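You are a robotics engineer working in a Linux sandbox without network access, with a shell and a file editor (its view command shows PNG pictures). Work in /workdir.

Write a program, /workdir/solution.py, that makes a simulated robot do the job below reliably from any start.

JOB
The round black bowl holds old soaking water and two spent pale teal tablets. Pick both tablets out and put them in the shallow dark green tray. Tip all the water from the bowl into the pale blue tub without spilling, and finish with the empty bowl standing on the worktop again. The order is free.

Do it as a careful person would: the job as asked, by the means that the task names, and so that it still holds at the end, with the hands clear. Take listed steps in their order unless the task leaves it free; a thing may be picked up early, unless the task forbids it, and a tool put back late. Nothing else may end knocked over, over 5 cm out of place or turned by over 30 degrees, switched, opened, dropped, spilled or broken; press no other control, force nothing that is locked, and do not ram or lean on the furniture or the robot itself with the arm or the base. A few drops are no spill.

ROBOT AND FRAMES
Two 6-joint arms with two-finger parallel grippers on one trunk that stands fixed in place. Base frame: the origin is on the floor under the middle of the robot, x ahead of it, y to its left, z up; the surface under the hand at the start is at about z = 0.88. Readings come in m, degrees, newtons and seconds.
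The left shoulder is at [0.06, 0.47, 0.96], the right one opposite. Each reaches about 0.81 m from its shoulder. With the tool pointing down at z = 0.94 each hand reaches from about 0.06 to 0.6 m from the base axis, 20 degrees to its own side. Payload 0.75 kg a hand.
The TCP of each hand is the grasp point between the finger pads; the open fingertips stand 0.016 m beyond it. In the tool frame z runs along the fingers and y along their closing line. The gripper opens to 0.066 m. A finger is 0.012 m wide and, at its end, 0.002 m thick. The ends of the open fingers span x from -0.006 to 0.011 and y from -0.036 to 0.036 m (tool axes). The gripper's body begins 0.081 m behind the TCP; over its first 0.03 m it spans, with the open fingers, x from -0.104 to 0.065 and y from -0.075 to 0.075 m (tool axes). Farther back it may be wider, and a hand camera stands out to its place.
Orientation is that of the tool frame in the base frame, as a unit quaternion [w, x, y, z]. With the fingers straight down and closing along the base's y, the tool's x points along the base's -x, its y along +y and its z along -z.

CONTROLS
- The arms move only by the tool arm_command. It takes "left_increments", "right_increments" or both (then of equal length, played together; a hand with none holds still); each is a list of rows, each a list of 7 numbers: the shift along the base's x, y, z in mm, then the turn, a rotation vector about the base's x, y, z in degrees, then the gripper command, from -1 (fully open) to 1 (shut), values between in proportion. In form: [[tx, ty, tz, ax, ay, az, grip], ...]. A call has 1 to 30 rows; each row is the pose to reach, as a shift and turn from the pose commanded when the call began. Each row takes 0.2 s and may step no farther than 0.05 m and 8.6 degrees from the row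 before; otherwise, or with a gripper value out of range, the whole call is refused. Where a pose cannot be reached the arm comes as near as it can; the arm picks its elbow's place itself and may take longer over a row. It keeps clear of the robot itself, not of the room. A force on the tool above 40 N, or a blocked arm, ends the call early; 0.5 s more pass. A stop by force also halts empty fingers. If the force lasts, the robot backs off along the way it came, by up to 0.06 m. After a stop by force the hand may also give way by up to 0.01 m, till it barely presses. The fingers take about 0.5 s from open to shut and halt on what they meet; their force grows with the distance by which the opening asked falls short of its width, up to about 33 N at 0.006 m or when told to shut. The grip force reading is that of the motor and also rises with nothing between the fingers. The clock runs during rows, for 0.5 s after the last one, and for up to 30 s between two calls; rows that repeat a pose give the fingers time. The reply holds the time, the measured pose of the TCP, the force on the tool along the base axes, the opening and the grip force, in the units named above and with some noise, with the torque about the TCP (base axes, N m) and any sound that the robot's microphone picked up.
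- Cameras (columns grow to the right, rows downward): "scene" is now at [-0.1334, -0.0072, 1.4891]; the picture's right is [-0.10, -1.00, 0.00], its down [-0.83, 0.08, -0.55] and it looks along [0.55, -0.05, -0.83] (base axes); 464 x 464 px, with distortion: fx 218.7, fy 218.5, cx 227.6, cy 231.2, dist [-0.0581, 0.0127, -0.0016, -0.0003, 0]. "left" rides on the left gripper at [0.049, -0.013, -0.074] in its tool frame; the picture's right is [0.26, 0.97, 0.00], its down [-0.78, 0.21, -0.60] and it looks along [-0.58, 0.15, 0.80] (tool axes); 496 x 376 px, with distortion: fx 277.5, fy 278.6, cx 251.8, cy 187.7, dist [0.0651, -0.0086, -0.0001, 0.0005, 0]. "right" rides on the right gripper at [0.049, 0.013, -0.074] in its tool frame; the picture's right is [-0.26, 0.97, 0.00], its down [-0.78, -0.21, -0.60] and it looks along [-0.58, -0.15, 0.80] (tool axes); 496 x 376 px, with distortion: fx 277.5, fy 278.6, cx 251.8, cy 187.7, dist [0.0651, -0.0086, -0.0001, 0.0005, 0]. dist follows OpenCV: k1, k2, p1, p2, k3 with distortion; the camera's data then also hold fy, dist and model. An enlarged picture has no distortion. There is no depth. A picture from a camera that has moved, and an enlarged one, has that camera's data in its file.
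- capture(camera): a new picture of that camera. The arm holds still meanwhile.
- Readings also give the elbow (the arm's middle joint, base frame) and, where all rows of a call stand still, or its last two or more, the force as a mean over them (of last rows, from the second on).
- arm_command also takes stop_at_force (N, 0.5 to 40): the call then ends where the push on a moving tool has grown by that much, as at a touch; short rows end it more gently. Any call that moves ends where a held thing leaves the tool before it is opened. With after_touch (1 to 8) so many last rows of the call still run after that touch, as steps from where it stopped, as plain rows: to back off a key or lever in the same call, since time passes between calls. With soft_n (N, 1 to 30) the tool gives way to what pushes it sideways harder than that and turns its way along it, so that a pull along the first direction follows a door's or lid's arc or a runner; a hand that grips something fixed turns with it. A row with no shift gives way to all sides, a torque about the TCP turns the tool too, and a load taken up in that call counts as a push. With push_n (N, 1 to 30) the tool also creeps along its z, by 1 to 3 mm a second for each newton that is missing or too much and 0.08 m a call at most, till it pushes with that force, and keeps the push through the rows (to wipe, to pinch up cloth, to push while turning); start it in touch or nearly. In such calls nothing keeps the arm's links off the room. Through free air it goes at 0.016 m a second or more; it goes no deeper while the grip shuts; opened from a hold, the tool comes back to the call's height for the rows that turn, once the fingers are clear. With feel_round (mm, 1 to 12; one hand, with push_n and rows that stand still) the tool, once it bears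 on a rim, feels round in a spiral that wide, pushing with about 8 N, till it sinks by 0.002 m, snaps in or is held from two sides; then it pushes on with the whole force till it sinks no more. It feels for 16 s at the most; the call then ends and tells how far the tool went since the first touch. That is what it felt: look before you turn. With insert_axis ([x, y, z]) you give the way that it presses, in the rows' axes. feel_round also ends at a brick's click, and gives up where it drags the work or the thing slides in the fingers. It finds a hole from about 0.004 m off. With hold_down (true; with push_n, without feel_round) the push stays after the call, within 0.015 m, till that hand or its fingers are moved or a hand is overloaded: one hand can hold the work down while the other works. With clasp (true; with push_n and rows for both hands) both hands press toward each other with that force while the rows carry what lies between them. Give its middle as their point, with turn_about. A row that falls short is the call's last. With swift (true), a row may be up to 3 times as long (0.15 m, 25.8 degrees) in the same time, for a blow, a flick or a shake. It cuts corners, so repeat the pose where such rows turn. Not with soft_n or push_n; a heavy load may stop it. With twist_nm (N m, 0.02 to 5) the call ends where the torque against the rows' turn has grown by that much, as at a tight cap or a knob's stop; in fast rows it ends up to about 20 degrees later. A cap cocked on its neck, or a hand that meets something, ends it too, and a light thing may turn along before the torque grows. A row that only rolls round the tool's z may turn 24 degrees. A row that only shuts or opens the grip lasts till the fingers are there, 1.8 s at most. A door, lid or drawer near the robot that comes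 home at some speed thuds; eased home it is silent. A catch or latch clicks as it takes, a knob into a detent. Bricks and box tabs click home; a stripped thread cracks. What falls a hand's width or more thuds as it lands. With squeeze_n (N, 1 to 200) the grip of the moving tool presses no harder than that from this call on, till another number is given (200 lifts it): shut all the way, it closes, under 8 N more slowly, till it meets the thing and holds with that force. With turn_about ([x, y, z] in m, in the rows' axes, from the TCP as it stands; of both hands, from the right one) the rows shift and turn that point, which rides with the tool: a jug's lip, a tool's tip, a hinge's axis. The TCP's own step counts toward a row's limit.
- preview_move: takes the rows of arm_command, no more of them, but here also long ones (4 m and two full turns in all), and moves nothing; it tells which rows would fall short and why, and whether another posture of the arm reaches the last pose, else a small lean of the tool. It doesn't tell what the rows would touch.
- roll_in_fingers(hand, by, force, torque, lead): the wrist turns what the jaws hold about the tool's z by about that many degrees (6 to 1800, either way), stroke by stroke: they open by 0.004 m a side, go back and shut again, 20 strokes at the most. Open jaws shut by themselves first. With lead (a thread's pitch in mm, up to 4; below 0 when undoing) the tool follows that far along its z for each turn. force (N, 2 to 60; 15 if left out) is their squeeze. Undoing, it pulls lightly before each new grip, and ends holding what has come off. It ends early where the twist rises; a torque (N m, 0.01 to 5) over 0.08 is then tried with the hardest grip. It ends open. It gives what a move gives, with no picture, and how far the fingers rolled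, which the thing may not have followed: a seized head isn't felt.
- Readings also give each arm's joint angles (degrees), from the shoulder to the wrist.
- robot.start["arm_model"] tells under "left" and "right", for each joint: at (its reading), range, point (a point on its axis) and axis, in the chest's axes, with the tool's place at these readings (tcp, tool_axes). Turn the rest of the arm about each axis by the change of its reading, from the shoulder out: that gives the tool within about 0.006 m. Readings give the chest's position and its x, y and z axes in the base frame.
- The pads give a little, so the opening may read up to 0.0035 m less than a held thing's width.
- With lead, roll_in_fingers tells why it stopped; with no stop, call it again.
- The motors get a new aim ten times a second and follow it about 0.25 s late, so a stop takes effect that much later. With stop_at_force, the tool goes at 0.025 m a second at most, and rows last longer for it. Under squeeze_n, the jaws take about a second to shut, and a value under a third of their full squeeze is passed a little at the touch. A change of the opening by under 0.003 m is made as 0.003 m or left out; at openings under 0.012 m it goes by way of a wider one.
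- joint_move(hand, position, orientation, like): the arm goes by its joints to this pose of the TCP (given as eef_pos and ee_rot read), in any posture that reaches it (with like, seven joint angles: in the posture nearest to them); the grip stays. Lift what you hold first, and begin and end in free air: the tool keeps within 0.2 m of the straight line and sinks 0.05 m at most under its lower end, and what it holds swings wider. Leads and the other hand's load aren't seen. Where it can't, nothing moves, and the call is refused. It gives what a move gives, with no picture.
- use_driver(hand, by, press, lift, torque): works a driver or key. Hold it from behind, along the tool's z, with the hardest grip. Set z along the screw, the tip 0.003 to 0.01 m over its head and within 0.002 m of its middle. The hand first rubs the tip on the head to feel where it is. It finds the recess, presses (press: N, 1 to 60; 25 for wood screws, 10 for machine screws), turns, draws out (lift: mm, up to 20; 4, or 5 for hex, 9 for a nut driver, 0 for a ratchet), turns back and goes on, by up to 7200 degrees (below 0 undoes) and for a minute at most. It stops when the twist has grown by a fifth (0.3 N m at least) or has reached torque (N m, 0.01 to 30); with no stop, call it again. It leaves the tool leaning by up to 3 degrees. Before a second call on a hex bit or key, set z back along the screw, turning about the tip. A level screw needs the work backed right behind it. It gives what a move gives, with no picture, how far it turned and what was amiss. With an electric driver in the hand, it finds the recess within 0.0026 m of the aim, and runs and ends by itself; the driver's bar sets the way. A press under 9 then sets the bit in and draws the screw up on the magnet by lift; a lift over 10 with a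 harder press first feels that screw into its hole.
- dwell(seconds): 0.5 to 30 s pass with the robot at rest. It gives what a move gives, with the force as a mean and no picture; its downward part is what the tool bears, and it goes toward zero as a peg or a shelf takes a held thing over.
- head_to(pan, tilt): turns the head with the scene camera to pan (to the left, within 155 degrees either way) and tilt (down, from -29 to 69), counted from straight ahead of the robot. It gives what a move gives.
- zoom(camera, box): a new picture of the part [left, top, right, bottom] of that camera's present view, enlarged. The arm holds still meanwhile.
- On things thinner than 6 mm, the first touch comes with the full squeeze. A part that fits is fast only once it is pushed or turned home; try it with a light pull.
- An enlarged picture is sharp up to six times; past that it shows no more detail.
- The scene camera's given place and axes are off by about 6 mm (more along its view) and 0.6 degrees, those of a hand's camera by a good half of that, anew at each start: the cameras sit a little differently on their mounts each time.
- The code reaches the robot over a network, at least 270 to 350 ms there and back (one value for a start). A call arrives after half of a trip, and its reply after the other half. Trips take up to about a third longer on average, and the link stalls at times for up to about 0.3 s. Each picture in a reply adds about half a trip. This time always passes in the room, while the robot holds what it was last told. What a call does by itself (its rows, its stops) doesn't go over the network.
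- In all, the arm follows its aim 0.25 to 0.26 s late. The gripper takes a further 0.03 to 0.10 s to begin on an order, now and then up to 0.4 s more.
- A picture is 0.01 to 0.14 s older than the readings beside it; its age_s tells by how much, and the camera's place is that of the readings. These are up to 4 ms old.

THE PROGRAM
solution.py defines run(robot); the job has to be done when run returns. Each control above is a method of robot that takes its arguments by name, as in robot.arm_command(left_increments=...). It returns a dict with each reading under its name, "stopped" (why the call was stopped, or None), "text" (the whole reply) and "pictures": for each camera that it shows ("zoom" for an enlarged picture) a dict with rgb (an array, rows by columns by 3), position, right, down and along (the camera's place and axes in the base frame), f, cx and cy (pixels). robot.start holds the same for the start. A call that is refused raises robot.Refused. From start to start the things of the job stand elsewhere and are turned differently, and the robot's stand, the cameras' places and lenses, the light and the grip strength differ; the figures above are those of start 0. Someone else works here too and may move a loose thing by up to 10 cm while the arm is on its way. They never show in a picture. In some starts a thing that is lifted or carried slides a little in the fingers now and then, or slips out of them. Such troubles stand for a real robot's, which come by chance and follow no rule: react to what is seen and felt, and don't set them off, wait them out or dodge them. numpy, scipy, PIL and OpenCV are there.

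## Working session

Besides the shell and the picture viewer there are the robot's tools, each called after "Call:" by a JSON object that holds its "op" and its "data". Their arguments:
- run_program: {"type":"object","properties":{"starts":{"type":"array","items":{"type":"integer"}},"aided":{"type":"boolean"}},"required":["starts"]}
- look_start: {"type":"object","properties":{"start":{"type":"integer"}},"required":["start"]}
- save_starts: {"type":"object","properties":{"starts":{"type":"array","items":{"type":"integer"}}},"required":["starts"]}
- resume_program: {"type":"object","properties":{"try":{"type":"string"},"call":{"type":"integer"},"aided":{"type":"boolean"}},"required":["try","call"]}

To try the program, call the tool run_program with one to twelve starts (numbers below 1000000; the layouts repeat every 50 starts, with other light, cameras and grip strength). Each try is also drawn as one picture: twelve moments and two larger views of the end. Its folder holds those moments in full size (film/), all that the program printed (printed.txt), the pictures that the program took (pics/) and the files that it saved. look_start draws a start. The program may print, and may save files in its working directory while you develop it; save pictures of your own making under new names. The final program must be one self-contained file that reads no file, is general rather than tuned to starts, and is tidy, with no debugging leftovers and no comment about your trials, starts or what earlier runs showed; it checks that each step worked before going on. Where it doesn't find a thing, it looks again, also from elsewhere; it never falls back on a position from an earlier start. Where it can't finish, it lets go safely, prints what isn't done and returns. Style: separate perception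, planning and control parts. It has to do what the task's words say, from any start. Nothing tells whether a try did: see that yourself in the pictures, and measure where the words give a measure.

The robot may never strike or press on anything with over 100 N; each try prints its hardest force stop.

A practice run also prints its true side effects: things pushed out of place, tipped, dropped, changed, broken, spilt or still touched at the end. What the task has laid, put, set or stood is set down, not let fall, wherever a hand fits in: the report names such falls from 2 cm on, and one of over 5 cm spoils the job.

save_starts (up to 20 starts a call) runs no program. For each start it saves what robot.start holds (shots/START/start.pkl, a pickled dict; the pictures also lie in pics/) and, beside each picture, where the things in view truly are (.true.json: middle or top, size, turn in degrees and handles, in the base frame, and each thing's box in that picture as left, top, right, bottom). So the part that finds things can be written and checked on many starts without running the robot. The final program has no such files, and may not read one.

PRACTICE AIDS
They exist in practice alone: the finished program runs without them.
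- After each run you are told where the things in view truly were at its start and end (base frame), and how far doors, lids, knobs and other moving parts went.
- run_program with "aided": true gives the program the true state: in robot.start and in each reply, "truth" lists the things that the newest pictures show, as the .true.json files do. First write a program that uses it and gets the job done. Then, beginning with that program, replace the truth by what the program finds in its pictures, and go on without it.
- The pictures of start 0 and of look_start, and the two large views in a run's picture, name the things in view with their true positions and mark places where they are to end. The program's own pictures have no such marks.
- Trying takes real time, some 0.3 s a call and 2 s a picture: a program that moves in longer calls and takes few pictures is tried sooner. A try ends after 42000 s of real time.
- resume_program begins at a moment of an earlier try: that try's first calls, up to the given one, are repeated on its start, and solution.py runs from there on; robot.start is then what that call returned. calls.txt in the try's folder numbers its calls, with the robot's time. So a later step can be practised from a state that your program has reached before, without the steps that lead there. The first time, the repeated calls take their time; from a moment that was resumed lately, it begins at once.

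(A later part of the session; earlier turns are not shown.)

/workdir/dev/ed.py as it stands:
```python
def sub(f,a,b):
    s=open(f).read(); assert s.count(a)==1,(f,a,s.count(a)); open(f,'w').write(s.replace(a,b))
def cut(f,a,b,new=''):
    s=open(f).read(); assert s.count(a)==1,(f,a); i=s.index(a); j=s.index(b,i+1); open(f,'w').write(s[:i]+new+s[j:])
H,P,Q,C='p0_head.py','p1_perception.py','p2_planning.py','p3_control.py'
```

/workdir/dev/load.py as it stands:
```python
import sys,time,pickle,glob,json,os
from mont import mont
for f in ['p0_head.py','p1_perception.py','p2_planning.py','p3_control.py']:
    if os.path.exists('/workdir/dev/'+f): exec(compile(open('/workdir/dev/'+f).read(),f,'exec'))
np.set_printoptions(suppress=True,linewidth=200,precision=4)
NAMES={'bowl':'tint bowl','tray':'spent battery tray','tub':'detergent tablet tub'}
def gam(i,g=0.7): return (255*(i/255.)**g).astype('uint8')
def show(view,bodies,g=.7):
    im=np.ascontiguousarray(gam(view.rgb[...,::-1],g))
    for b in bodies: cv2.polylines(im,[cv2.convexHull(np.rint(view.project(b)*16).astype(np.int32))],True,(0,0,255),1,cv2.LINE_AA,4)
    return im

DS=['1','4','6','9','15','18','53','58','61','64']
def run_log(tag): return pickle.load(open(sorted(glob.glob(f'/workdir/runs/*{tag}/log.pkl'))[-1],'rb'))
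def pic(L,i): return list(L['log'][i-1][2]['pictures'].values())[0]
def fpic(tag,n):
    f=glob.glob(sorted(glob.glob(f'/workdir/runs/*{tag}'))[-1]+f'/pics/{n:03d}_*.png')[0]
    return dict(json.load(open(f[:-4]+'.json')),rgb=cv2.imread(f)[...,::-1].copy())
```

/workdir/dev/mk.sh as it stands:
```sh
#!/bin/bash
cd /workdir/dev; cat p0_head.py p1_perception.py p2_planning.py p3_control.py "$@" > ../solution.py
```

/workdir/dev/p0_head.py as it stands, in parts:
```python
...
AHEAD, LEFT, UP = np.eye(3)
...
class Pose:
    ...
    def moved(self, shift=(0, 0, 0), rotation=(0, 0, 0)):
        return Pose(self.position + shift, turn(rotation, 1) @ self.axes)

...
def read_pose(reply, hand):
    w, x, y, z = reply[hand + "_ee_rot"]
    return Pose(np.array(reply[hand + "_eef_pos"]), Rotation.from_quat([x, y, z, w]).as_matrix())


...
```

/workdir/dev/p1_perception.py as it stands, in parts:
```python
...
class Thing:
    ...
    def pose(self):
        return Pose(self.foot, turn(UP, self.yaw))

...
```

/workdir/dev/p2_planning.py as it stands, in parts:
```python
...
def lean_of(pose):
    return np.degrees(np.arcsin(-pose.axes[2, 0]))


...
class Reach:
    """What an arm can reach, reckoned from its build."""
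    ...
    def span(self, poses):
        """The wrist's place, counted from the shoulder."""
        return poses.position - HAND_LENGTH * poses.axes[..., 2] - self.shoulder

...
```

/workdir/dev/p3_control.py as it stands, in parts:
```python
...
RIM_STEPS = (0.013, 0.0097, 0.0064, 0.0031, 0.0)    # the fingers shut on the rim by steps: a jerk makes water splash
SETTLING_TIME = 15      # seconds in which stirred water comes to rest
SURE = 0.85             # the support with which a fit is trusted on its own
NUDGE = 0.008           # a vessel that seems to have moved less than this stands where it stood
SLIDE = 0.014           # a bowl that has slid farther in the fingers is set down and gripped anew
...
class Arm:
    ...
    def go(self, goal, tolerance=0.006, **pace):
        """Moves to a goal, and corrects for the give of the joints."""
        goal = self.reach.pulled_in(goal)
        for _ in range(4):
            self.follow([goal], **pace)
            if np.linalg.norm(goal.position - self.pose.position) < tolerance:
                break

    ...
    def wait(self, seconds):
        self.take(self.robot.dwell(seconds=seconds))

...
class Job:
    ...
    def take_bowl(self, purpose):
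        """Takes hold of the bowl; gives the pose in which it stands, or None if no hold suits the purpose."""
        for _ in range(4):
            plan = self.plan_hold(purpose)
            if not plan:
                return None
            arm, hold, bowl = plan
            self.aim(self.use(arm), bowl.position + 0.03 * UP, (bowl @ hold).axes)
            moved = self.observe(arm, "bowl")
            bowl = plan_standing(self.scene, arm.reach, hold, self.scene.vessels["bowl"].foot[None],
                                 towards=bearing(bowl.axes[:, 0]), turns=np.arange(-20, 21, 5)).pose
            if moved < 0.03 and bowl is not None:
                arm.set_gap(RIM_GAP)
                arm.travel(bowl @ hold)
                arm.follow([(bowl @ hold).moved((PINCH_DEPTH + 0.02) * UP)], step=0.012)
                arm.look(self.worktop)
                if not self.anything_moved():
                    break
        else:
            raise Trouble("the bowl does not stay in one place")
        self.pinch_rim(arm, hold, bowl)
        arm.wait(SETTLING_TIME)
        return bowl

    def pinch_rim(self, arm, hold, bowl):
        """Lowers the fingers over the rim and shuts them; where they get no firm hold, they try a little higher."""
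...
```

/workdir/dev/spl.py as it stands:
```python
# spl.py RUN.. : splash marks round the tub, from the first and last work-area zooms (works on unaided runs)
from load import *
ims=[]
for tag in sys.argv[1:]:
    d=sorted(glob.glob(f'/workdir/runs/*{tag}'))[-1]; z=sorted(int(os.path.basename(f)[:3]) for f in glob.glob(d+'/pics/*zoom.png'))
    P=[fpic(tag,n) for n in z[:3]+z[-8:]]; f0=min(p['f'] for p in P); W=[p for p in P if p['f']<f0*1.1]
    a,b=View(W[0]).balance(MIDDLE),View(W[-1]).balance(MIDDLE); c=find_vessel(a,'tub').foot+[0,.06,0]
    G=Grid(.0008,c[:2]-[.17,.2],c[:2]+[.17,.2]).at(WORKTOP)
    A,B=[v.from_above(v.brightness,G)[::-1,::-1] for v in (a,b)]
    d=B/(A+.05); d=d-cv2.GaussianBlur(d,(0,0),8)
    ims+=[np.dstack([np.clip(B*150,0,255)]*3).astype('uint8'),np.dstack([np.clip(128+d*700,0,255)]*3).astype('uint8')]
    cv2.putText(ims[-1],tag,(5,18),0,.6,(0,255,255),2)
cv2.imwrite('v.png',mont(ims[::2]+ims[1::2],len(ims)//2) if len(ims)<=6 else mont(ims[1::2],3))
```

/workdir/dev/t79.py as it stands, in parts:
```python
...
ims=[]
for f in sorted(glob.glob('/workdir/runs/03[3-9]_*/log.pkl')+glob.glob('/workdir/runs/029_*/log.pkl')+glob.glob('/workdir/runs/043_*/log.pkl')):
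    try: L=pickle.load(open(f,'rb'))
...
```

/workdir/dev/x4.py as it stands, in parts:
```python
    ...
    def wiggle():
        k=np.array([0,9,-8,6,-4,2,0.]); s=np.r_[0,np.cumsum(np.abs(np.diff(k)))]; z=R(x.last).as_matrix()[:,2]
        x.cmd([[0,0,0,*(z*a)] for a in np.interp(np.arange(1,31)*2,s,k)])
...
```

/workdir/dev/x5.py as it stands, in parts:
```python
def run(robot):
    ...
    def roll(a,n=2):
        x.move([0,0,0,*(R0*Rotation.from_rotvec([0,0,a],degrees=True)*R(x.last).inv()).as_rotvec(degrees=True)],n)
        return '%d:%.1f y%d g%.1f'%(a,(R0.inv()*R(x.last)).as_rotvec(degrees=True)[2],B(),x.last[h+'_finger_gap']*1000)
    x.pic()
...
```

Call:
{"op": "resume_program", "data": {"try": "044_start28", "call": 153, "aided": true}}

```text
start 28: the program ran to its end; ended at 319 s after 54 calls; force stops 0; side effects: none; picture: runs/051_start28/film.png
truly, at the start (base frame, m): cleaning tablet middle [0.33, 0.071, 0.888], turned 169.0 degrees; spent battery tray middle [0.541, 0.078, 0.895], turned 60.0 degrees; cleaning tablet middle [0.362, 0.065, 0.888], turned 169.0 degrees; tint bowl middle [0.346, 0.068, 0.91], turned 169.0 degrees; detergent tablet tub middle [0.459, -0.108, 0.897], turned 54.0 degrees; press-on nail holder middle [0.578, 0.23, 0.894], turned -90.0 degrees; heated hair brush middle [0.598, -0.23, 0.901], turned -90.0 degrees; heat mat middle [0.598, -0.23, 0.881], turned -90.0 degrees
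truly, at the end (base frame, m): cleaning tablet middle [0.551, 0.046, 0.887], turned 103.0 degrees; spent battery tray middle [0.541, 0.078, 0.895], turned 60.0 degrees; cleaning tablet middle [0.54, 0.079, 0.887], turned 149.0 degrees; tint bowl middle [0.344, 0.057, 0.91], turned 170.0 degrees; detergent tablet tub middle [0.459, -0.108, 0.897], turned 54.0 degrees; press-on nail holder middle [0.578, 0.23, 0.894], turned -90.0 degrees; heated hair brush middle [0.598, -0.23, 0.901], turned -90.0 degrees; press-on nail holder middle [0.633, 0.23, 0.894], turned -90.0 degrees; nail lamp start button middle [0.593, 0.365, 0.968], slid to -0.0 (shut 0.0, open 0.003); heat mat middle [0.598, -0.23, 0.881], turned -90.0 degrees; powder compact lid middle [0.703, -0.02, 0.895], turned to -0.0 degrees (shut 0.0, open 125.0); powder compact middle [0.703, -0.02, 0.885], turned -82.0 degrees; nail polish cap middle [0.596, 0.565, 0.936], turned -63.0 degrees; nail polish cap middle [0.608, 0.61, 0.936], turned -72.0 degrees; nail polish bottle middle [0.596, 0.565, 0.905], turned -63.0 degrees; nail lamp middle [0.623, 0.41, 0.922], turned -90.0 degrees
truly, parts that move: nail lamp start button slides from 0 (shut) to 3 (open) mm: -0 at the start, -0 to -0 on the way, -0 at the end; powder compact lid turns from 0 (shut) to 125 (open) degrees: -0 at the start, -0 to -0 on the way, -0 at the end
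axis [ 0.07  0.22 -0.97]
0:-0.1 y168 g5.9 | 4:3.6 y166 g5.9 | 8:8.1 y163 g5.9 | 12:12.2 y160 g5.9 | 16:15.8 y159 g5.9 | 12:12.6 y159 g5.7 | 8:7.9 y159 g5.9 | 4:3.8 y158 g5.9 | 0:0.3 y159 g6.2 | -4:-3.6 y161 g5.9 | -8:-8.4 y165 g5.9 | -12:-12.0 y168 g5.9 | -16:-16.4 y172 g5.9 | -12:-11.9 y172 g5.7 | -8:-8.1 y172 g5.7 | -4:-4.1 y171 g5.7 | 0:-0.2 y169 g5.7 | 4:4.3 y166 g5.9 | 8:8.1 y164 g5.9 | 12:11.8 y162 g5.9 | 8:8.2 y163 g6.2 | 4:4.3 y164 g6.2 | 0:0.3 y165 g6.4 0
0:-0.1 y165 g10.3 | 6:5.7 y165 g10.3 | 12:12.0 y165 g10.3 | 18:18.2 y163 g10.6 | 24:23.8 y161 g10.3 | 18:18.4 y161 g10.3 | 12:11.9 y161 g10.3 | 6:6.1 y161 g10.3 | 0:-0.1 y160 g10.3 | -6:-5.9 y161 g10.3 | -12:-12.2 y185 g8.6 | -18:-17.7 y185 g8.6 | -24:-24.4 y185 g8.6 | -18:-18.1 y185 g8.6 | -12:-11.9 y185 g8.6 | -6:-6.2 y184 g8.6 | 0:0.1 y179 g8.6 | 6:6.1 y175 g8.8 | 12:12.0 y170 g8.8 | 6:6.3 y170 g8.6 | 0:0.0 y170 g8.6 0
```

```bash
cd /workdir/dev
python - <<'E'
from ed import *
sub(C,'''        self.pinch_rim(arm, hold, bowl)
        arm.wait(SETTLING_TIME)
''','''        self.pinch_rim(arm, hold, bowl)
        arm.go(arm.pose.moved(SETTLING_HEIGHT * UP), step=0.008)
        arm.wait(SETTLING_TIME)
''')
sub(C,'''SETTLING_TIME = 15      # seconds in which stirred water comes to rest
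''','''SETTLING_TIME = 15      # seconds in which stirred water comes to rest
SETTLING_HEIGHT = 0.035     # it does so best with the bowl held clear of the worktop
''')
sub(C,'''"""Takes hold of the bowl; gives the pose in which it stands, or None if no hold suits the purpose."""''','''"""Picks the bowl up; gives the pose in which it stood, or None if no hold suits the purpose."""''')
E
./mk.sh dev_log.py; cat ../runs/044_start29/printed.txt; wc -l ../runs/044_start29/calls.txt; awk '{printf "%s:%s%s ", $1, $2, ($4=="arm_command"?"":"("$4")")}' ../runs/044_start29/calls.txt | cut -c1-5000
```

```text
Setback: the right arm was stopped: stopped in row 3 (right hand): the force on the tool passed its limit at 40 N (the readings are from after the stop); the commanded pose is now the measured one
Done.
304 ../runs/044_start29/calls.txt
1:3.5 2:8.1 3:9.5(head_to) 4:9.9(capture) 5:10.6(zoom) 6:11.2(zoom) 7:11.9(zoom) 8:12.5(zoom) 9:13.1(zoom) 10:14.1(zoom) 11:18.0 12:18.5(capture) 13:21.8 14:22.2(capture) 15:25.8 16:26.2(capture) 17:29.2 18:31.2 19:31.7(capture) 20:33.9 21:35.2 22:36.5 23:37.8 24:39.1 25:40.4 26:41.7 27:43.1 28:44.3 29:45.6 30:46.9 31:48.2 32:49.5 33:50.7 34:53.1 35:55.4 36:56.8 37:58.7 38:60.2 39:61.6 40:63.2 41:64.7 42:66.2 43:67.6 44:68.9 45:70.2 46:71.5 47:72.7 48:74.0 49:75.3 50:76.5 51:77.9 52:79.1 53:80.4 54:81.7 55:82.9 56:84.2 57:85.5 58:86.7 59:87.1(capture) 60:89.3 61:90.6 62:91.9 63:93.2 64:94.5 65:95.8 66:97.0 67:98.7 68:101.4 69:103.1 70:105.4 71:105.9(capture) 72:110.2 73:110.6(capture) 74:114.8 75:116.9 76:117.3(capture) 77:119.6 78:121.0 79:122.2 80:123.6 81:124.9 82:126.2 83:127.6 84:128.8 85:130.2 86:131.5 87:132.8 88:134.0 89:135.4 90:136.8 91:138.2 92:140.5 93:142.8 94:144.5 95:146.1 96:147.5 97:149.0 98:150.5 99:151.9 100:153.4 101:154.7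 102:155.9 103:157.2 104:158.5 105:159.8 106:161.0 107:162.3 108:163.5 109:164.8 110:166.2 111:167.5 112:168.8 113:170.2 114:171.5 115:172.8 116:174.1 117:175.5 118:176.7 119:177.1(capture) 120:179.3 121:180.5 122:181.8 123:183.1 124:184.4 125:185.7 126:187.1 127:188.9 128:191.6 129:193.1 130:194.3 131:195.8 132:196.2(capture) 133:203.2 134:206.9 135:207.3(capture) 136:212.4 137:212.8(capture) 138:219.4 139:219.8(capture) 140:222.8 141:228.0 142:230.4 143:231.9 144:232.3(capture) 145:233.4(zoom) 146:235.0 147:236.3 148:237.6 149:238.9 150:240.2 151:241.5 152:242.8 153:244.0 154:245.4 155:247.2 156:248.9 157:250.6 158:257.1 159:263.6 160:265.3 161:266.9 162:268.6 163:270.5 164:271.8 165:273.0 166:274.3 167:275.6 168:277.4 169:279.1 170:281.4 171:283.0 172:284.8 173:300.6(dwell) 174:303.2 175:304.8 176:305.1(zoom) 177:306.8 178:308.1 179:309.9 180:310.3(zoom) 181:311.9 182:313.2 183:314.4 184:315.7 185:317.0 186:318.3 187:319.6 188:320.8 189:322.1 190:323.4 191:324.7 192:325.9 193:327.2 194:328.5 195:329.8 196:331.1 197:332.4 198:334.0 199:335.7 200:337.4 201:339.2 202:341.6 203:343.2 204:348.3 205:353.4 206:357.4 207:358.7(head_to) 208:359.1(capture) 209:359.8(zoom) 210:360.4(zoom) 211:361.2(zoom) 212:361.8(zoom) 213:362.5(zoom) 214:363.5(zoom) 215:369.9 216:371.8 217:372.2(capture) 218:375.1 219:377.5 220:378.8 221:379.1(capture) 222:380.4(zoom) 223:382.1 224:383.5 225:384.8 226:386.0 227:387.2 228:388.5 229:389.8 230:391.1 231:392.4 232:393.6 233:395.5 234:397.2 235:398.9 236:400.8 237:402.5 238:418.4(dwell) 239:420.9 240:422.4 241:423.6 242:424.1(zoom) 243:426.2 244:428.1 245:429.9 246:431.9 247:433.8 248:435.6 249:437.3 250:437.7(zoom) 251:439.7 252:441.4 253:443.2 254:444.9 255:445.2(capture) 256:447.2 257:448.5 258:448.9(zoom) 259:452.0 260:452.4(zoom) 261:454.0 262:455.3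 263:456.5 264:459.0 265:461.1 266:464.9(dwell) 267:467.3 268:469.8 269:472.1 270:474.4 271:476.7 272:477.9 273:479.2 274:481.1 275:483.0 276:484.9 277:486.8 278:488.6 279:490.6 280:492.2 281:492.6(zoom) 282:494.6 283:495.9 284:497.3 285:498.6 286:499.9 287:501.1 288:502.4 289:503.6 290:504.9 291:506.2 292:507.5 293:508.8 294:510.4 295:512.1 296:513.8 297:515.6 298:518.0 299:519.8 300:524.9 301:526.8 302:527.1(zoom) 303:528.0(zoom) 304:528.8(zoom) 
```

View /workdir/runs/044_start29/film.png

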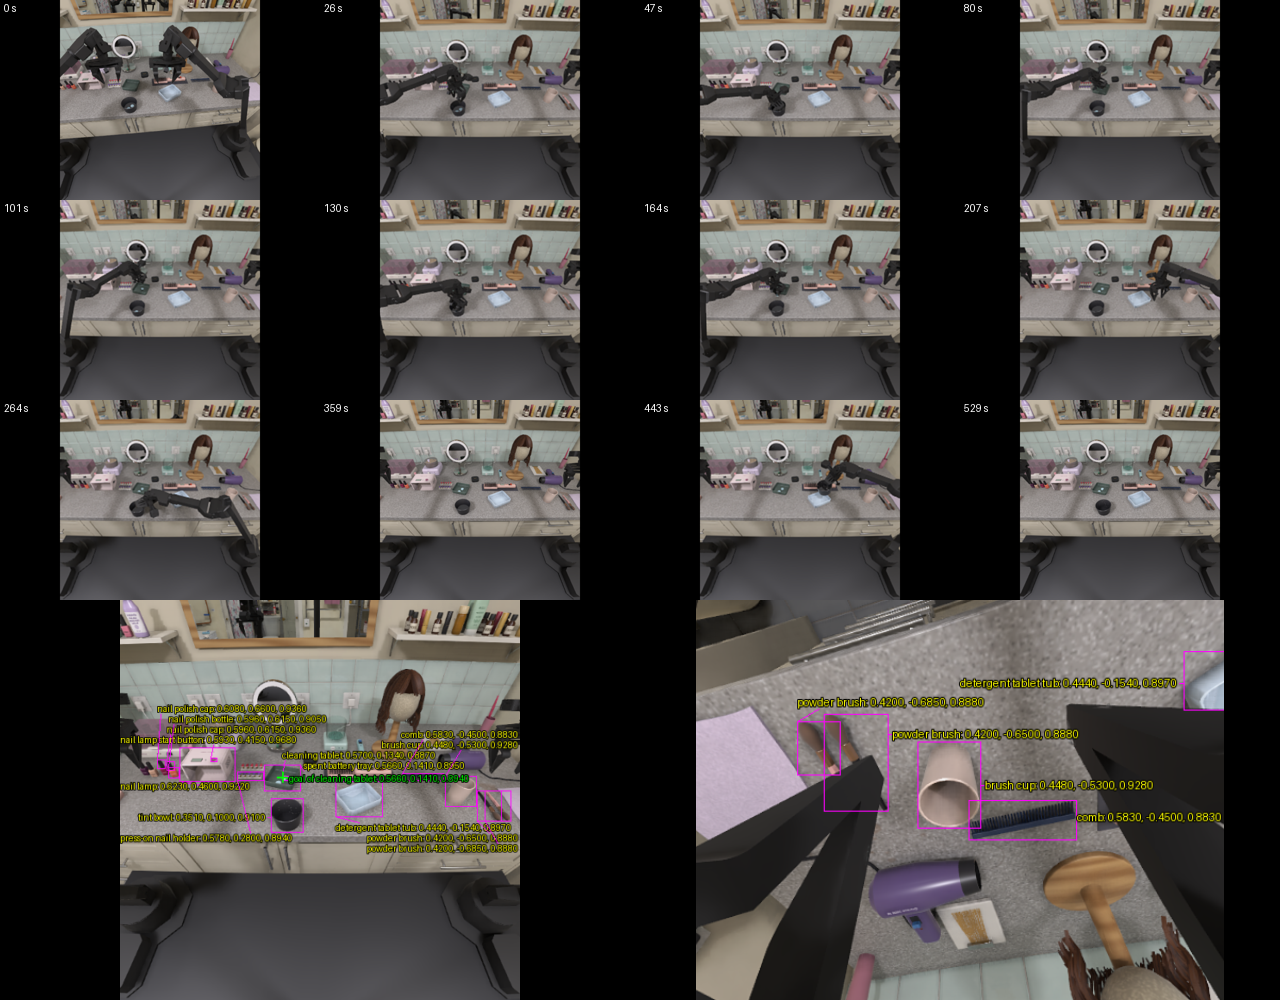

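```bash
cd /workdir/dev; cat p0_head.py p1_perception.py p2_planning.py > ../solution.py; cat >> ../solution.py <<'E'
def run(robot):
    r=robot.start; R=Reach('right'); np.set_printoptions(precision=3,suppress=True)
    def show(r):
        p=read_pose(r,'right'); print(p.position,'span %.3f lean %.0f'%(np.linalg.norm(R.span(p)),lean_of(p)),r['right_joint angles'],r['right_force'],r['stopped'] and 'STOP')
    show(r); print([(t['name'],t['centre'],t['tilt']) for t in robot.zoom(camera='scene',box=[130,130,330,330])['truth'] if t['name'][-4:] in ('bowl','tray',' tub')]); show(robot.dwell(seconds=1))
    for d in ([0,0,10],[0,-10,0],[0,10,0],[10,0,0],[-10,0,0],[0,-50,0]):
        show(robot.arm_command(right_increments=[[*(np.array(d)*min(i,3)/3),0,0,0,1] for i in range(1,5)]))
E
```

```text
(no output)
```

Call:
{"op": "resume_program", "data": {"try": "044_start29", "call": 177, "aided": true}}

```text
start 29: the program ran to its end; ended at 320 s after 8 calls; force stops 2, the hardest at 40 N; side effects: tint bowl is still touched; picture: runs/052_start29/film.png
truly, at the start (base frame, m): cleaning tablet middle [0.334, 0.147, 0.888], turned 131.0 degrees; spent battery tray middle [0.566, 0.141, 0.895], turned 164.0 degrees; cleaning tablet middle [0.354, 0.123, 0.888], turned 131.0 degrees; tint bowl middle [0.344, 0.135, 0.91], turned 131.0 degrees; detergent tablet tub middle [0.444, -0.154, 0.897], turned -63.0 degrees; press-on nail holder middle [0.578, 0.28, 0.894], turned -90.0 degrees; nail lamp start button middle [0.593, 0.415, 0.968], slid to -0.0 (shut 0.0, open 0.003); heated hair brush middle [0.598, -0.18, 0.901], turned -90.0 degrees; press-on nail holder middle [0.633, 0.28, 0.894], turned -90.0 degrees; heat mat middle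 [0.598, -0.18, 0.881], turned -90.0 degrees; heated hair brush switch middle [0.598, -0.271, 0.916], slid to -0.0 (shut 0.0, open 0.013)
truly, at the end (base frame, m): cleaning tablet middle [0.538, 0.156, 0.887], turned 156.0 degrees; spent battery tray middle [0.566, 0.141, 0.895], turned 165.0 degrees; cleaning tablet middle [0.57, 0.134, 0.887], turned 151.0 degrees; tint bowl middle [0.337, 0.088, 0.967], turned 133.0 degrees; detergent tablet tub middle [0.444, -0.154, 0.897], turned -63.0 degrees; heated hair brush middle [0.598, -0.18, 0.901], turned -90.0 degrees; press-on nail holder middle [0.578, 0.28, 0.894], turned -90.0 degrees; heat mat middle [0.598, -0.18, 0.881], turned -90.0 degrees; powder compact lid middle [0.703, 0.03, 0.895], turned to -0.0 degrees (shut 0.0, open 125.0); powder compact middle [0.703, 0.03, 0.885], turned -82.0 degrees; press-on nail holder middle [0.633, 0.28, 0.894], turned -90.0 degrees; nail lamp start button middle [0.593, 0.415, 0.968], slid to -0.0 (shut 0.0, open 0.003); heated hair brush switch middle [0.598, -0.271, 0.916], slid to -0.0 (shut 0.0, open 0.013); nail polish cap middle [0.596, 0.615, 0.936], turned -63.0 degrees; nail lamp middle [0.623, 0.46, 0.922], turned -90.0 degrees; brush washer start button middle [0.763, -0.075, 0.903], slid to -0.0 (shut 0.0, open 0.003)
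truly, parts that move: nail lamp start button slides from 0 (shut) to 3 (open) mm: -0 at the start, -0 to -0 on the way, -0 at the end; heated hair brush switch slides from 0 (shut) to 13 (open) mm: -0 at the start, -0 to -0 on the way, -0 at the end; powder compact lid turns from 0 (shut) to 125 (open) degrees: -0 at the start, -0 to -0 on the way, -0 at the end; make-up mirror switch slides from 0 (shut) to 13 (open) mm: 0 at the start, 0 to 0 on the way, 0 at the end; brush washer start button slides from 0 (shut) to 3 (open) mm: -0 at the start, -0 to -0 on the way, -0 at the end; make-up mirror head turns from 0 (shut) to 30 (open) degrees: 0 at the start, 0 to 0 on the way, 0 at the end; felt bit turns from 0 (shut) to 360 (open) degrees: -0 at the start, -0 to -0 on the way, -0 at the end
[0.365 0.1   1.011] span 0.591 lean -32 [65.9, 44.1, 0.0, 37.2, -14.3, 69.5, -146.2] [-13.0, -27.3, -11.3] STOP
[('spent battery tray', [0.566, 0.141, 0.895], 0), ('tint bowl', [0.337, 0.133, 0.999], 2), ('detergent tablet tub', [0.444, -0.154, 0.897], 0)]
[0.365 0.1   1.012] span 0.590 lean -32 [65.9, 44.1, 0.0, 37.1, -14.2, 69.5, -146.3] [-9.8, -23.4, -8.1] None
[0.365 0.1   1.025] span 0.594 lean -32 [65.9, 44.7, 0.0, 33.5, -13.9, 72.2, -147.0] [-14.4, -32.7, -12.0] None
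[0.365 0.093 0.999] span 0.588 lean -30 [65.5, 43.7, 0.0, 39.5, -13.8, 69.6, -146.9] [-8.7, -18.5, -7.2] STOP
[0.366 0.102 1.004] span 0.596 lean -30 [65.8, 47.3, 0.0, 31.9, -13.7, 73.3, -147.4] [-14.8, -32.5, -11.0] None
[0.373 0.103 1.003] span 0.600 lean -30 [65.2, 49.5, 0.0, 27.9, -13.1, 74.9, -148.9] [-13.7, -26.9, -9.0] None
[0.367 0.103 0.992] span 0.597 lean -30 [65.8, 48.9, 0.0, 30.8, -13.7, 73.6, -147.7] [9.7, 22.1, 6.4] None
[0.365 0.055 0.981] span 0.555 lean -29 [63.8, 34.7, 0.0, 58.6, -13.9, 61.1, -146.7] [12.6, 28.7, 3.4] None
```

```bash
cd /workdir/dev; ./mk.sh dev_log.py; grep -n SETTLING ../solution.py
```

```text
997:SETTLING_TIME = 15      # seconds in which stirred water comes to rest
998:SETTLING_HEIGHT = 0.035     # it does so best with the bowl held clear of the worktop
1492:        arm.go(arm.pose.moved(SETTLING_HEIGHT * UP), step=0.008)
1493:        arm.wait(SETTLING_TIME)
```

Call:
{"op": "run_program", "data": {"starts": [28,78,128,56,100,104], "aided": true}}

```text
start 28: the program ran to its end; ended at 402 s after 238 calls; force stops 0; side effects: none; picture: runs/053_start28/film.png
truly, at the start (base frame, m): cleaning tablet middle [0.33, 0.071, 0.888], turned 169.0 degrees; spent battery tray middle [0.541, 0.078, 0.895], turned 60.0 degrees; cleaning tablet middle [0.362, 0.065, 0.888], turned 169.0 degrees; tint bowl middle [0.346, 0.068, 0.91], turned 169.0 degrees; detergent tablet tub middle [0.459, -0.108, 0.897], turned 54.0 degrees; press-on nail holder middle [0.578, 0.23, 0.894], turned -90.0 degrees; heated hair brush middle [0.598, -0.23, 0.901], turned -90.0 degrees; heat mat middle [0.598, -0.23, 0.881], turned -90.0 degrees
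truly, at the end (base frame, m): cleaning tablet middle [0.524, 0.112, 0.887], turned 169.0 degrees; spent battery tray middle [0.54, 0.078, 0.895], turned 60.0 degrees; cleaning tablet middle [0.54, 0.078, 0.887], turned 151.0 degrees; tint bowl middle [0.34, 0.064, 0.91], turned 163.0 degrees; detergent tablet tub middle [0.459, -0.108, 0.897], turned 54.0 degrees; brush cup middle [0.448, -0.58, 0.928], turned 0.0 degrees; powder brush middle [0.42, -0.7, 0.888], turned 0.0 degrees; powder brush middle [0.42, -0.735, 0.888], turned 0.0 degrees; nail polish cap middle [0.596, 0.565, 0.936], turned -63.0 degrees; comb middle [0.583, -0.5, 0.883], turned -90.0 degrees; nail polish cap middle [0.608, 0.61, 0.936], turned -72.0 degrees; nail polish bottle middle [0.596, 0.565, 0.905], turned -63.0 degrees; nail lamp middle [0.623, 0.41, 0.922], turned -90.0 degrees; nail polish cap middle [0.596, 0.655, 0.936], turned -81.0 degrees; nail polish bottle middle [0.608, 0.61, 0.905], turned -72.0 degrees
truly, parts that move: nail lamp start button slides from 0 (shut) to 3 (open) mm: -0 at the start, -0 to -0 on the way, -0 at the end; heated hair brush switch slides from 0 (shut) to 13 (open) mm: -0 at the start, -0 to -0 on the way, -0 at the end; powder compact lid turns from 0 (shut) to 125 (open) degrees: -0 at the start, -0 to -0 on the way, -0 at the end; make-up mirror switch slides from 0 (shut) to 13 (open) mm: 0 at the start, 0 to 0 on the way, 0 at the end; brush washer start button slides from 0 (shut) to 3 (open) mm: -0 at the start, -0 to -0 on the way, -0 at the end; make-up mirror head turns from 0 (shut) to 30 (open) degrees: 0 at the start, 0 to 0 on the way, 0 at the end; felt bit turns from 0 (shut) to 360 (open) degrees: -0 at the start, -0 to -0 on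 the way, -0 at the end
Done.

start 78: the program ran to its end; ended at 417 s after 245 calls; force stops 0; side effects: none; picture: runs/053_start78/film.png
truly, at the start (base frame, m): cleaning tablet middle [0.33, 0.071, 0.888], turned 169.0 degrees; spent battery tray middle [0.541, 0.078, 0.895], turned 60.0 degrees; cleaning tablet middle [0.362, 0.065, 0.888], turned 169.0 degrees; tint bowl middle [0.346, 0.068, 0.91], turned 169.0 degrees; detergent tablet tub middle [0.459, -0.108, 0.897], turned 54.0 degrees; heated hair brush middle [0.598, -0.23, 0.901], turned -90.0 degrees; press-on nail holder middle [0.578, 0.23, 0.894], turned -90.0 degrees; heat mat middle [0.598, -0.23, 0.881], turned -90.0 degrees
truly, at the end (base frame, m): cleaning tablet middle [0.535, 0.072, 0.887], turned 140.0 degrees; spent battery tray middle [0.541, 0.078, 0.895], turned 60.0 degrees; cleaning tablet middle [0.571, 0.077, 0.887], turned 160.0 degrees; tint bowl middle [0.338, 0.06, 0.91], turned 173.0 degrees; detergent tablet tub middle [0.459, -0.108, 0.897], turned 54.0 degrees; brush cup middle [0.448, -0.58, 0.928], turned 0.0 degrees; powder brush middle [0.42, -0.7, 0.888], turned 0.0 degrees; powder brush middle [0.42, -0.735, 0.888], turned 0.0 degrees; nail polish cap middle [0.596, 0.565, 0.936], turned -63.0 degrees; comb middle [0.583, -0.5, 0.883], turned -90.0 degrees; nail polish cap middle [0.608, 0.61, 0.936], turned -72.0 degrees; nail polish bottle middle [0.596, 0.565, 0.905], turned -63.0 degrees; heated hair brush switch middle [0.598, -0.321, 0.916], slid to -0.0 (shut 0.0, open 0.013); nail lamp middle [0.623, 0.41, 0.922], turned -90.0 degrees; nail polish cap middle [0.596, 0.655, 0.936], turned -81.0 degrees; nail polish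 bottle middle [0.608, 0.61, 0.905], turned -72.0 degrees
truly, parts that move: nail lamp start button slides from 0 (shut) to 3 (open) mm: -0 at the start, -0 to -0 on the way, -0 at the end; heated hair brush switch slides from 0 (shut) to 13 (open) mm: -0 at the start, -0 to -0 on the way, -0 at the end; powder compact lid turns from 0 (shut) to 125 (open) degrees: -0 at the start, -0 to -0 on the way, -0 at the end; brush washer start button slides from 0 (shut) to 3 (open) mm: -0 at the start, -0 to -0 on the way, -0 at the end; make-up mirror head turns from 0 (shut) to 30 (open) degrees: 0 at the start, 0 to 0 on the way, 0 at the end; make-up mirror switch slides from 0 (shut) to 13 (open) mm: 0 at the start, 0 to 0 on the way, 0 at the end; felt bit turns from 0 (shut) to 360 (open) degrees: -0 at the start, -0 to -0 on the way, -0 at the end
Done.

start 128: the program ran to its end; ended at 439 s after 254 calls; force stops 0; side effects: none; picture: runs/053_start128/film.png
truly, at the start (base frame, m): cleaning tablet middle [0.33, 0.071, 0.888], turned 169.0 degrees; spent battery tray middle [0.541, 0.078, 0.895], turned 60.0 degrees; cleaning tablet middle [0.362, 0.065, 0.888], turned 169.0 degrees; tint bowl middle [0.346, 0.068, 0.91], turned 169.0 degrees; detergent tablet tub middle [0.459, -0.108, 0.897], turned 54.0 degrees; heated hair brush middle [0.598, -0.23, 0.901], turned -90.0 degrees; press-on nail holder middle [0.578, 0.23, 0.894], turned -90.0 degrees; heat mat middle [0.598, -0.23, 0.881], turned -90.0 degrees
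truly, at the end (base frame, m): cleaning tablet middle [0.55, 0.046, 0.887], turned 108.0 degrees; spent battery tray middle [0.541, 0.078, 0.895], turned 60.0 degrees; cleaning tablet middle [0.541, 0.078, 0.887], turned 153.0 degrees; tint bowl middle [0.343, 0.071, 0.91], turned 170.0 degrees; detergent tablet tub middle [0.459, -0.108, 0.897], turned 54.0 degrees; brush cup middle [0.448, -0.58, 0.928], turned 0.0 degrees; powder brush middle [0.42, -0.7, 0.888], turned 0.0 degrees; powder brush middle [0.42, -0.735, 0.888], turned 0.0 degrees; nail polish cap middle [0.596, 0.565, 0.936], turned -63.0 degrees; comb middle [0.583, -0.5, 0.883], turned -90.0 degrees; heated hair brush switch middle [0.598, -0.321, 0.916], slid to -0.0 (shut 0.0, open 0.013); nail polish cap middle [0.608, 0.61, 0.936], turned -72.0 degrees; nail polish bottle middle [0.596, 0.565, 0.905], turned -63.0 degrees; nail lamp middle [0.623, 0.41, 0.922], turned -90.0 degrees; nail polish cap middle [0.596, 0.655, 0.936], turned -81.0 degrees; nail polish bottle middle [0.608, 0.61, 0.905], turned -72.0 degrees
truly, parts that move: nail lamp start button slides from 0 (shut) to 3 (open) mm: -0 at the start, -0 to -0 on the way, -0 at the end; heated hair brush switch slides from 0 (shut) to 13 (open) mm: -0 at the start, -0 to -0 on the way, -0 at the end; powder compact lid turns from 0 (shut) to 125 (open) degrees: -0 at the start, -0 to -0 on the way, -0 at the end; make-up mirror switch slides from 0 (shut) to 13 (open) mm: 0 at the start, 0 to 0 on the way, 0 at the end; brush washer start button slides from 0 (shut) to 3 (open) mm: -0 at the start, -0 to -0 on the way, -0 at the end; make-up mirror head turns from 0 (shut) to 30 (open) degrees: 0 at the start, 0 to 0 on the way,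 0 at the end; felt bit turns from 0 (shut) to 360 (open) degrees: -0 at the start, -0 to -0 on the way, -0 at the end; scrub disc turns from 0 (shut) to 360 (open) degrees: -0 at the start, -0 to -0 on the way, -0 at the end
Done.

start 56: the program ran to its end; ended at 487 s after 301 calls; force stops 0; side effects: none; picture: runs/053_start56/film.png
truly, at the start (base frame, m): cleaning tablet middle [0.365, -0.023, 0.888], turned 20.0 degrees; spent battery tray middle [0.436, 0.137, 0.895], turned -145.0 degrees; cleaning tablet middle [0.335, -0.035, 0.888], turned 20.0 degrees; tint bowl middle [0.35, -0.029, 0.91], turned 20.0 degrees; detergent tablet tub middle [0.455, -0.208, 0.897], turned -174.0 degrees; nail polish cap middle [0.596, 0.515, 0.936], turned -63.0 degrees; nail polish cap middle [0.608, 0.56, 0.936], turned -72.0 degrees; nail polish cap middle [0.596, 0.605, 0.936], turned -81.0 degrees; nail polish bottle middle [0.596, 0.515, 0.905], turned -63.0 degrees; heated hair brush middle [0.598, -0.28, 0.901], turned -90.0 degrees; clip tray middle [0.418, 0.75, 0.892], turned -90.0 degrees; hair clip jaw middle [0.414, 0.755, 0.888], turned to -0.0 degrees (shut 0.0, open 20.0); nail polish bottle middle [0.608, 0.56, 0.905], turned -72.0 degrees; hair clip middle [0.423, 0.758, 0.89], turned -85.0 degrees; nail polish bottle middle [0.596, 0.605, 0.905], turned -81.0 degrees; nail polish cap middle [0.608, 0.65, 0.936], turned -90.0 degrees
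truly, at the end (base frame, m): cleaning tablet middle [0.445, 0.136, 0.887], turned 26.0 degrees; spent battery tray middle [0.436, 0.137, 0.895], turned -145.0 degrees; cleaning tablet middle [0.418, 0.16, 0.887], turned -47.0 degrees; tint bowl middle [0.351, -0.018, 0.91], turned 10.0 degrees; detergent tablet tub middle [0.455, -0.208, 0.897], turned -174.0 degrees; brush cup middle [0.448, -0.63, 0.928], turned 0.0 degrees; nail polish cap middle [0.596, 0.515, 0.936], turned -63.0 degrees; nail polish cap middle [0.608, 0.56, 0.936], turned -72.0 degrees; heated hair brush switch middle [0.598, -0.371, 0.916], slid to -0.0 (shut 0.0, open 0.013); nail polish cap middle [0.596, 0.605, 0.936], turned -81.0 degrees; nail polish bottle middle [0.596, 0.515, 0.905], turned -63.0 degrees; comb middle [0.583, -0.55, 0.883], turned -90.0 degrees; clip tray middle [0.418, 0.75, 0.892], turned -90.0 degrees; hair clip jaw middle [0.414, 0.755, 0.888], turned to -0.0 degrees (shut 0.0, open 20.0); nail polish bottle middle [0.608, 0.56, 0.905], turned -72.0 degrees; hair clip middle [0.423, 0.758, 0.89], turned -85.0 degrees
truly, parts that move: hair clip jaw turns from 0 (shut) to 20 (open) degrees: -0 at the start, -0 to -0 on the way, -0 at the end; heated hair brush switch slides from 0 (shut) to 13 (open) mm: -0 at the start, -0 to -0 on the way, -0 at the end; nail lamp start button slides from 0 (shut) to 3 (open) mm: -0 at the start, -0 to -0 on the way, -0 at the end; felt bit turns from 0 (shut) to 360 (open) degrees: -0 at the start, -0 to -0 on the way, -0 at the end; powder compact lid turns from 0 (shut) to 125 (open) degrees: -0 at the start, -0 to -0 on the way, -0 at the end; wax warmer dial turns from 0 (shut) to 240 (open) degrees: 0 at the start, 0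 to 0 on the way, 0 at the end; make-up mirror switch slides from 0 (shut) to 13 (open) mm: 0 at the start, 0 to 0 on the way, 0 at the end; make-up mirror head turns from 0 (shut) to 30 (open) degrees: 0 at the start, 0 to 0 on the way, 0 at the end
Done.

start 100: the program ran to its end; ended at 362 s after 228 calls; force stops 0; side effects: none; picture: runs/053_start100/film.png
truly, at the start (base frame, m): cleaning tablet middle [0.317, 0.102, 0.888], turned -173.0 degrees; spent battery tray middle [0.547, 0.082, 0.895], turned 158.0 degrees; cleaning tablet middle [0.349, 0.106, 0.888], turned -173.0 degrees; tint bowl middle [0.333, 0.104, 0.91], turned -173.0 degrees; detergent tablet tub middle [0.44, -0.108, 0.897], turned -45.0 degrees; brush cup middle [0.448, -0.53, 0.928], turned 0.0 degrees; powder brush middle [0.42, -0.65, 0.888], turned 0.0 degrees; powder brush middle [0.42, -0.685, 0.888], turned 0.0 degrees; comb middle [0.583, -0.45, 0.883], turned -90.0 degrees; press-on nail holder middle [0.578, 0.28, 0.894], turned -90.0 degrees; nail lamp start button middle [0.593, 0.415, 0.968], slid to -0.0 (shut 0.0, open 0.003); press-on nail holder middle [0.633, 0.28, 0.894], turned -90.0 degrees
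truly, at the end (base frame, m): cleaning tablet middle [0.58, 0.091, 0.887], turned -176.0 degrees; spent battery tray middle [0.547, 0.082, 0.895], turned 158.0 degrees; cleaning tablet middle [0.546, 0.079, 0.887], turned 152.0 degrees; tint bowl middle [0.332, 0.103, 0.91], turned -171.0 degrees; detergent tablet tub middle [0.44, -0.108, 0.897], turned -45.0 degrees; brush cup middle [0.448, -0.53, 0.928], turned 0.0 degrees; powder brush middle [0.42, -0.65, 0.888], turned 0.0 degrees; powder brush middle [0.42, -0.685, 0.888], turned 0.0 degrees; comb middle [0.583, -0.45, 0.883], turned -90.0 degrees; nail polish cap middle [0.596, 0.615, 0.936], turned -63.0 degrees; nail lamp middle [0.623, 0.46, 0.922], turned -90.0 degrees; nail polish bottle middle [0.596, 0.615, 0.905], turned -63.0 degrees
truly, parts that move: nail lamp start button slides from 0 (shut) to 3 (open) mm: -0 at the start, -0 to -0 on the way, -0 at the end; heated hair brush switch slides from 0 (shut) to 13 (open) mm: -0 at the start, -0 to -0 on the way, -0 at the end; powder compact lid turns from 0 (shut) to 125 (open) degrees: -0 at the start, -0 to -0 on the way, -0 at the end; make-up mirror switch slides from 0 (shut) to 13 (open) mm: 0 at the start, 0 to 0 on the way, 0 at the end; scrub disc turns from 0 (shut) to 360 (open) degrees: -0 at the start, -0 to -0 on the way, -0 at the end; brush washer start button slides from 0 (shut) to 3 (open) mm: -0 at the start, -0 to -0 on the way, -0 at the end; make-up mirror head turns from 0 (shut) to 30 (open) degrees: 0 at the start, 0 to 0 on the way, 0 at the end; felt bit turns from 0 (shut) to 360 (open) degrees: -0 at the start, -0 to -0 on the way, -0 at the end
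Done.

start 104: the program ran to its end; ended at 564 s after 318 calls; force stops 1, the hardest at 40 N; side effects: none; picture: runs/053_start104/film.png
truly, at the start (base frame, m): cleaning tablet middle [0.382, 0.163, 0.888], turned -155.0 degrees; spent battery tray middle [0.639, 0.063, 0.895], turned 175.0 degrees; cleaning tablet middle [0.41, 0.177, 0.888], turned -155.0 degrees; tint bowl middle [0.396, 0.17, 0.91], turned -155.0 degrees; detergent tablet tub middle [0.489, -0.125, 0.897], turned -136.0 degrees; brush cup middle [0.498, -0.58, 0.928], turned 0.0 degrees; powder brush middle [0.47, -0.7, 0.888], turned 0.0 degrees; powder brush middle [0.47, -0.735, 0.888], turned 0.0 degrees; press-on nail holder middle [0.628, 0.23, 0.894], turned -90.0 degrees; nail lamp start button middle [0.643, 0.365, 0.968], slid to -0.0 (shut 0.0, open 0.003); comb middle [0.633, -0.5, 0.883], turned -90.0 degrees; heated hair brush switch middle [0.648, -0.321, 0.916], slid to -0.0 (shut 0.0, open 0.013)
truly, at the end (base frame, m): cleaning tablet middle [0.647, 0.055, 0.887], turned 144.0 degrees; spent battery tray middle [0.637, 0.065, 0.895], turned 175.0 degrees; cleaning tablet middle [0.628, 0.087, 0.887], turned 176.0 degrees; tint bowl middle [0.41, 0.01, 0.91], turned -137.0 degrees; detergent tablet tub middle [0.489, -0.125, 0.897], turned -137.0 degrees; brush cup middle [0.498, -0.58, 0.928], turned 0.0 degrees; powder brush middle [0.47, -0.7, 0.888], turned 0.0 degrees; powder brush middle [0.47, -0.735, 0.888], turned 0.0 degrees; nail polish cap middle [0.646, 0.565, 0.936], turned -63.0 degrees; comb middle [0.633, -0.5, 0.883], turned -90.0 degrees
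truly, parts that move: nail lamp start button slides from 0 (shut) to 3 (open) mm: -0 at the start, -0 to -0 on the way, -0 at the end; heated hair brush switch slides from 0 (shut) to 13 (open) mm: -0 at the start, -0 to -0 on the way, -0 at the end; powder compact lid turns from 0 (shut) to 125 (open) degrees: -0 at the start, -0 to -0 on the way, -0 at the end; make-up mirror switch slides from 0 (shut) to 13 (open) mm: 0 at the start, 0 to 0 on the way, 0 at the end; left vanity bench cupboard door turns from 0 (shut) to 94 (open) degrees: 0 at the start, 0 to 0 on the way, 0 at the end; make-up mirror head turns from 0 (shut) to 30 (open) degrees: 0 at the start, 0 to 0 on the way, 0 at the end; scrub disc turns from 0 (shut) to 360 (open) degrees: -0 at the start, -0 to -0 on the way, -0 at the end; brush washer start button slides from 0 (shut) to 3 (open) mm: -0 at the start, -0 to -0 on the way, -0 at the end
Setback: the left arm was stopped: stopped in row 2 (left hand): the force on the tool passed its limit at 40 N (the readings are from after the stop); the commanded pose is now the measured one
Done.
```

```bash
cd /workdir/dev; mkdir -p bak53; cp p?_*.py bak53/
cat > t80.py <<'E'
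# force reading against span, over logged runs; and the calls round each force stop
from load import *
rows=[]
for f in sorted(glob.glob('/workdir/runs/03[3-9]_*/log.pkl')+glob.glob('/workdir/runs/0[45]3_*/log.pkl')):
    try: L=pickle.load(open(f,'rb'))
    except Exception: continue
    tag=f.split('/')[-2]; G=L['log']; mine=[]
    for i,(n,k,o) in enumerate(G):
        if n!='arm_command': continue
        h='left' if 'left_increments' in k else 'right'; p=read_pose(o,h); s=np.linalg.norm(Reach(h).span(p)); F=np.linalg.norm(o[h+'_force']); mine.append((s,F,o[h+'_joint angles'][3]))
        if o['stopped'] and 'force' in o['stopped']:
            for j in range(i-3,i+2):
                if G[j][0]=='arm_command' and h+'_increments' in G[j][1]:
                    o2=G[j][2]; p=read_pose(o2,h); print(tag,j+1,p.position.round(3),'span %.3f'%np.linalg.norm(Reach(h).span(p)),o2[h+'_force'],'gap',o2[h+'_finger_gap'],np.round(G[j][1][h+'_increments'][-1][:3]),'STOP'*bool(o2['stopped']))
            print([n[:90] for j,n in L['notes'] if i-3<=j<=i+1])
    rows+=mine
A=np.array(rows)
for lo,hi in [(0,.5),(.5,.54),(.54,.56),(.56,.57),(.57,.58),(.58,.585),(.585,.59),(.59,.595),(.595,.6),(.6,.7)]:
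    m=(A[:,0]>=lo)&(A[:,0]<hi)
    if m.any(): print(lo,hi,m.sum(),'elbow %.0f'%A[m,2].mean(),np.percentile(A[m,1],[50,90,99,100]).round())
E
python t80.py; python spl.py 053_start28 053_start78 053_start128 053_start56 053_start100 053_start104
```

```text
053_start104 71 [0.641 0.069 0.908] span 0.574 [-11.2, 8.0, 2.2] gap 0.0352 [ 0.  0. -0.] 
053_start104 72 [0.64  0.069 0.969] span 0.591 [-12.9, 11.7, -7.5] gap 0.0352 [-2. -1. 82.] 
053_start104 73 [0.64  0.066 0.982] span 0.594 [-8.0, 5.0, -8.7] gap 0.0352 [-1. -1. 21.] 
053_start104 74 [0.639 0.065 0.99 ] span 0.593 [-0.7, 0.6, -0.3] gap 0.0352 [-1.  2.  8.] STOP
053_start104 75 [0.367 0.392 1.143] span 0.479 [12.0, -4.4, 8.1] gap 0.066 [-276.  329.  140.] 
['lower left miss [0.9 0.2 0.9] F 3.8 P[0.6294 0.0625 0.9082] yaw-30 lean45 margin 0.0163', 'set_gap left 0.035 -> 0.0352', 'place_tablet TROUBLE the left arm was stopped: stopped in row 2 (left hand): the force on ', 'move_tablets TROUBLE the left arm was stopped: stopped in row 2 (left hand): the force on ']
0 0.5 1409 elbow 93 [11. 19. 22. 23.]
0.5 0.54 1361 elbow 71 [15. 23. 26. 28.]
0.54 0.56 1689 elbow 61 [11. 26. 30. 32.]
0.56 0.57 437 elbow 54 [17. 30. 33. 34.]
0.57 0.58 407 elbow 48 [18. 31. 35. 36.]
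0.58 0.585 115 elbow 43 [22. 32. 36. 37.]
0.585 0.59 48 elbow 40 [29. 37. 40. 41.]
0.59 0.595 24 elbow 36 [14. 33. 36. 37.]
0.595 0.6 1 elbow 33 [5. 5. 5. 5.]
```

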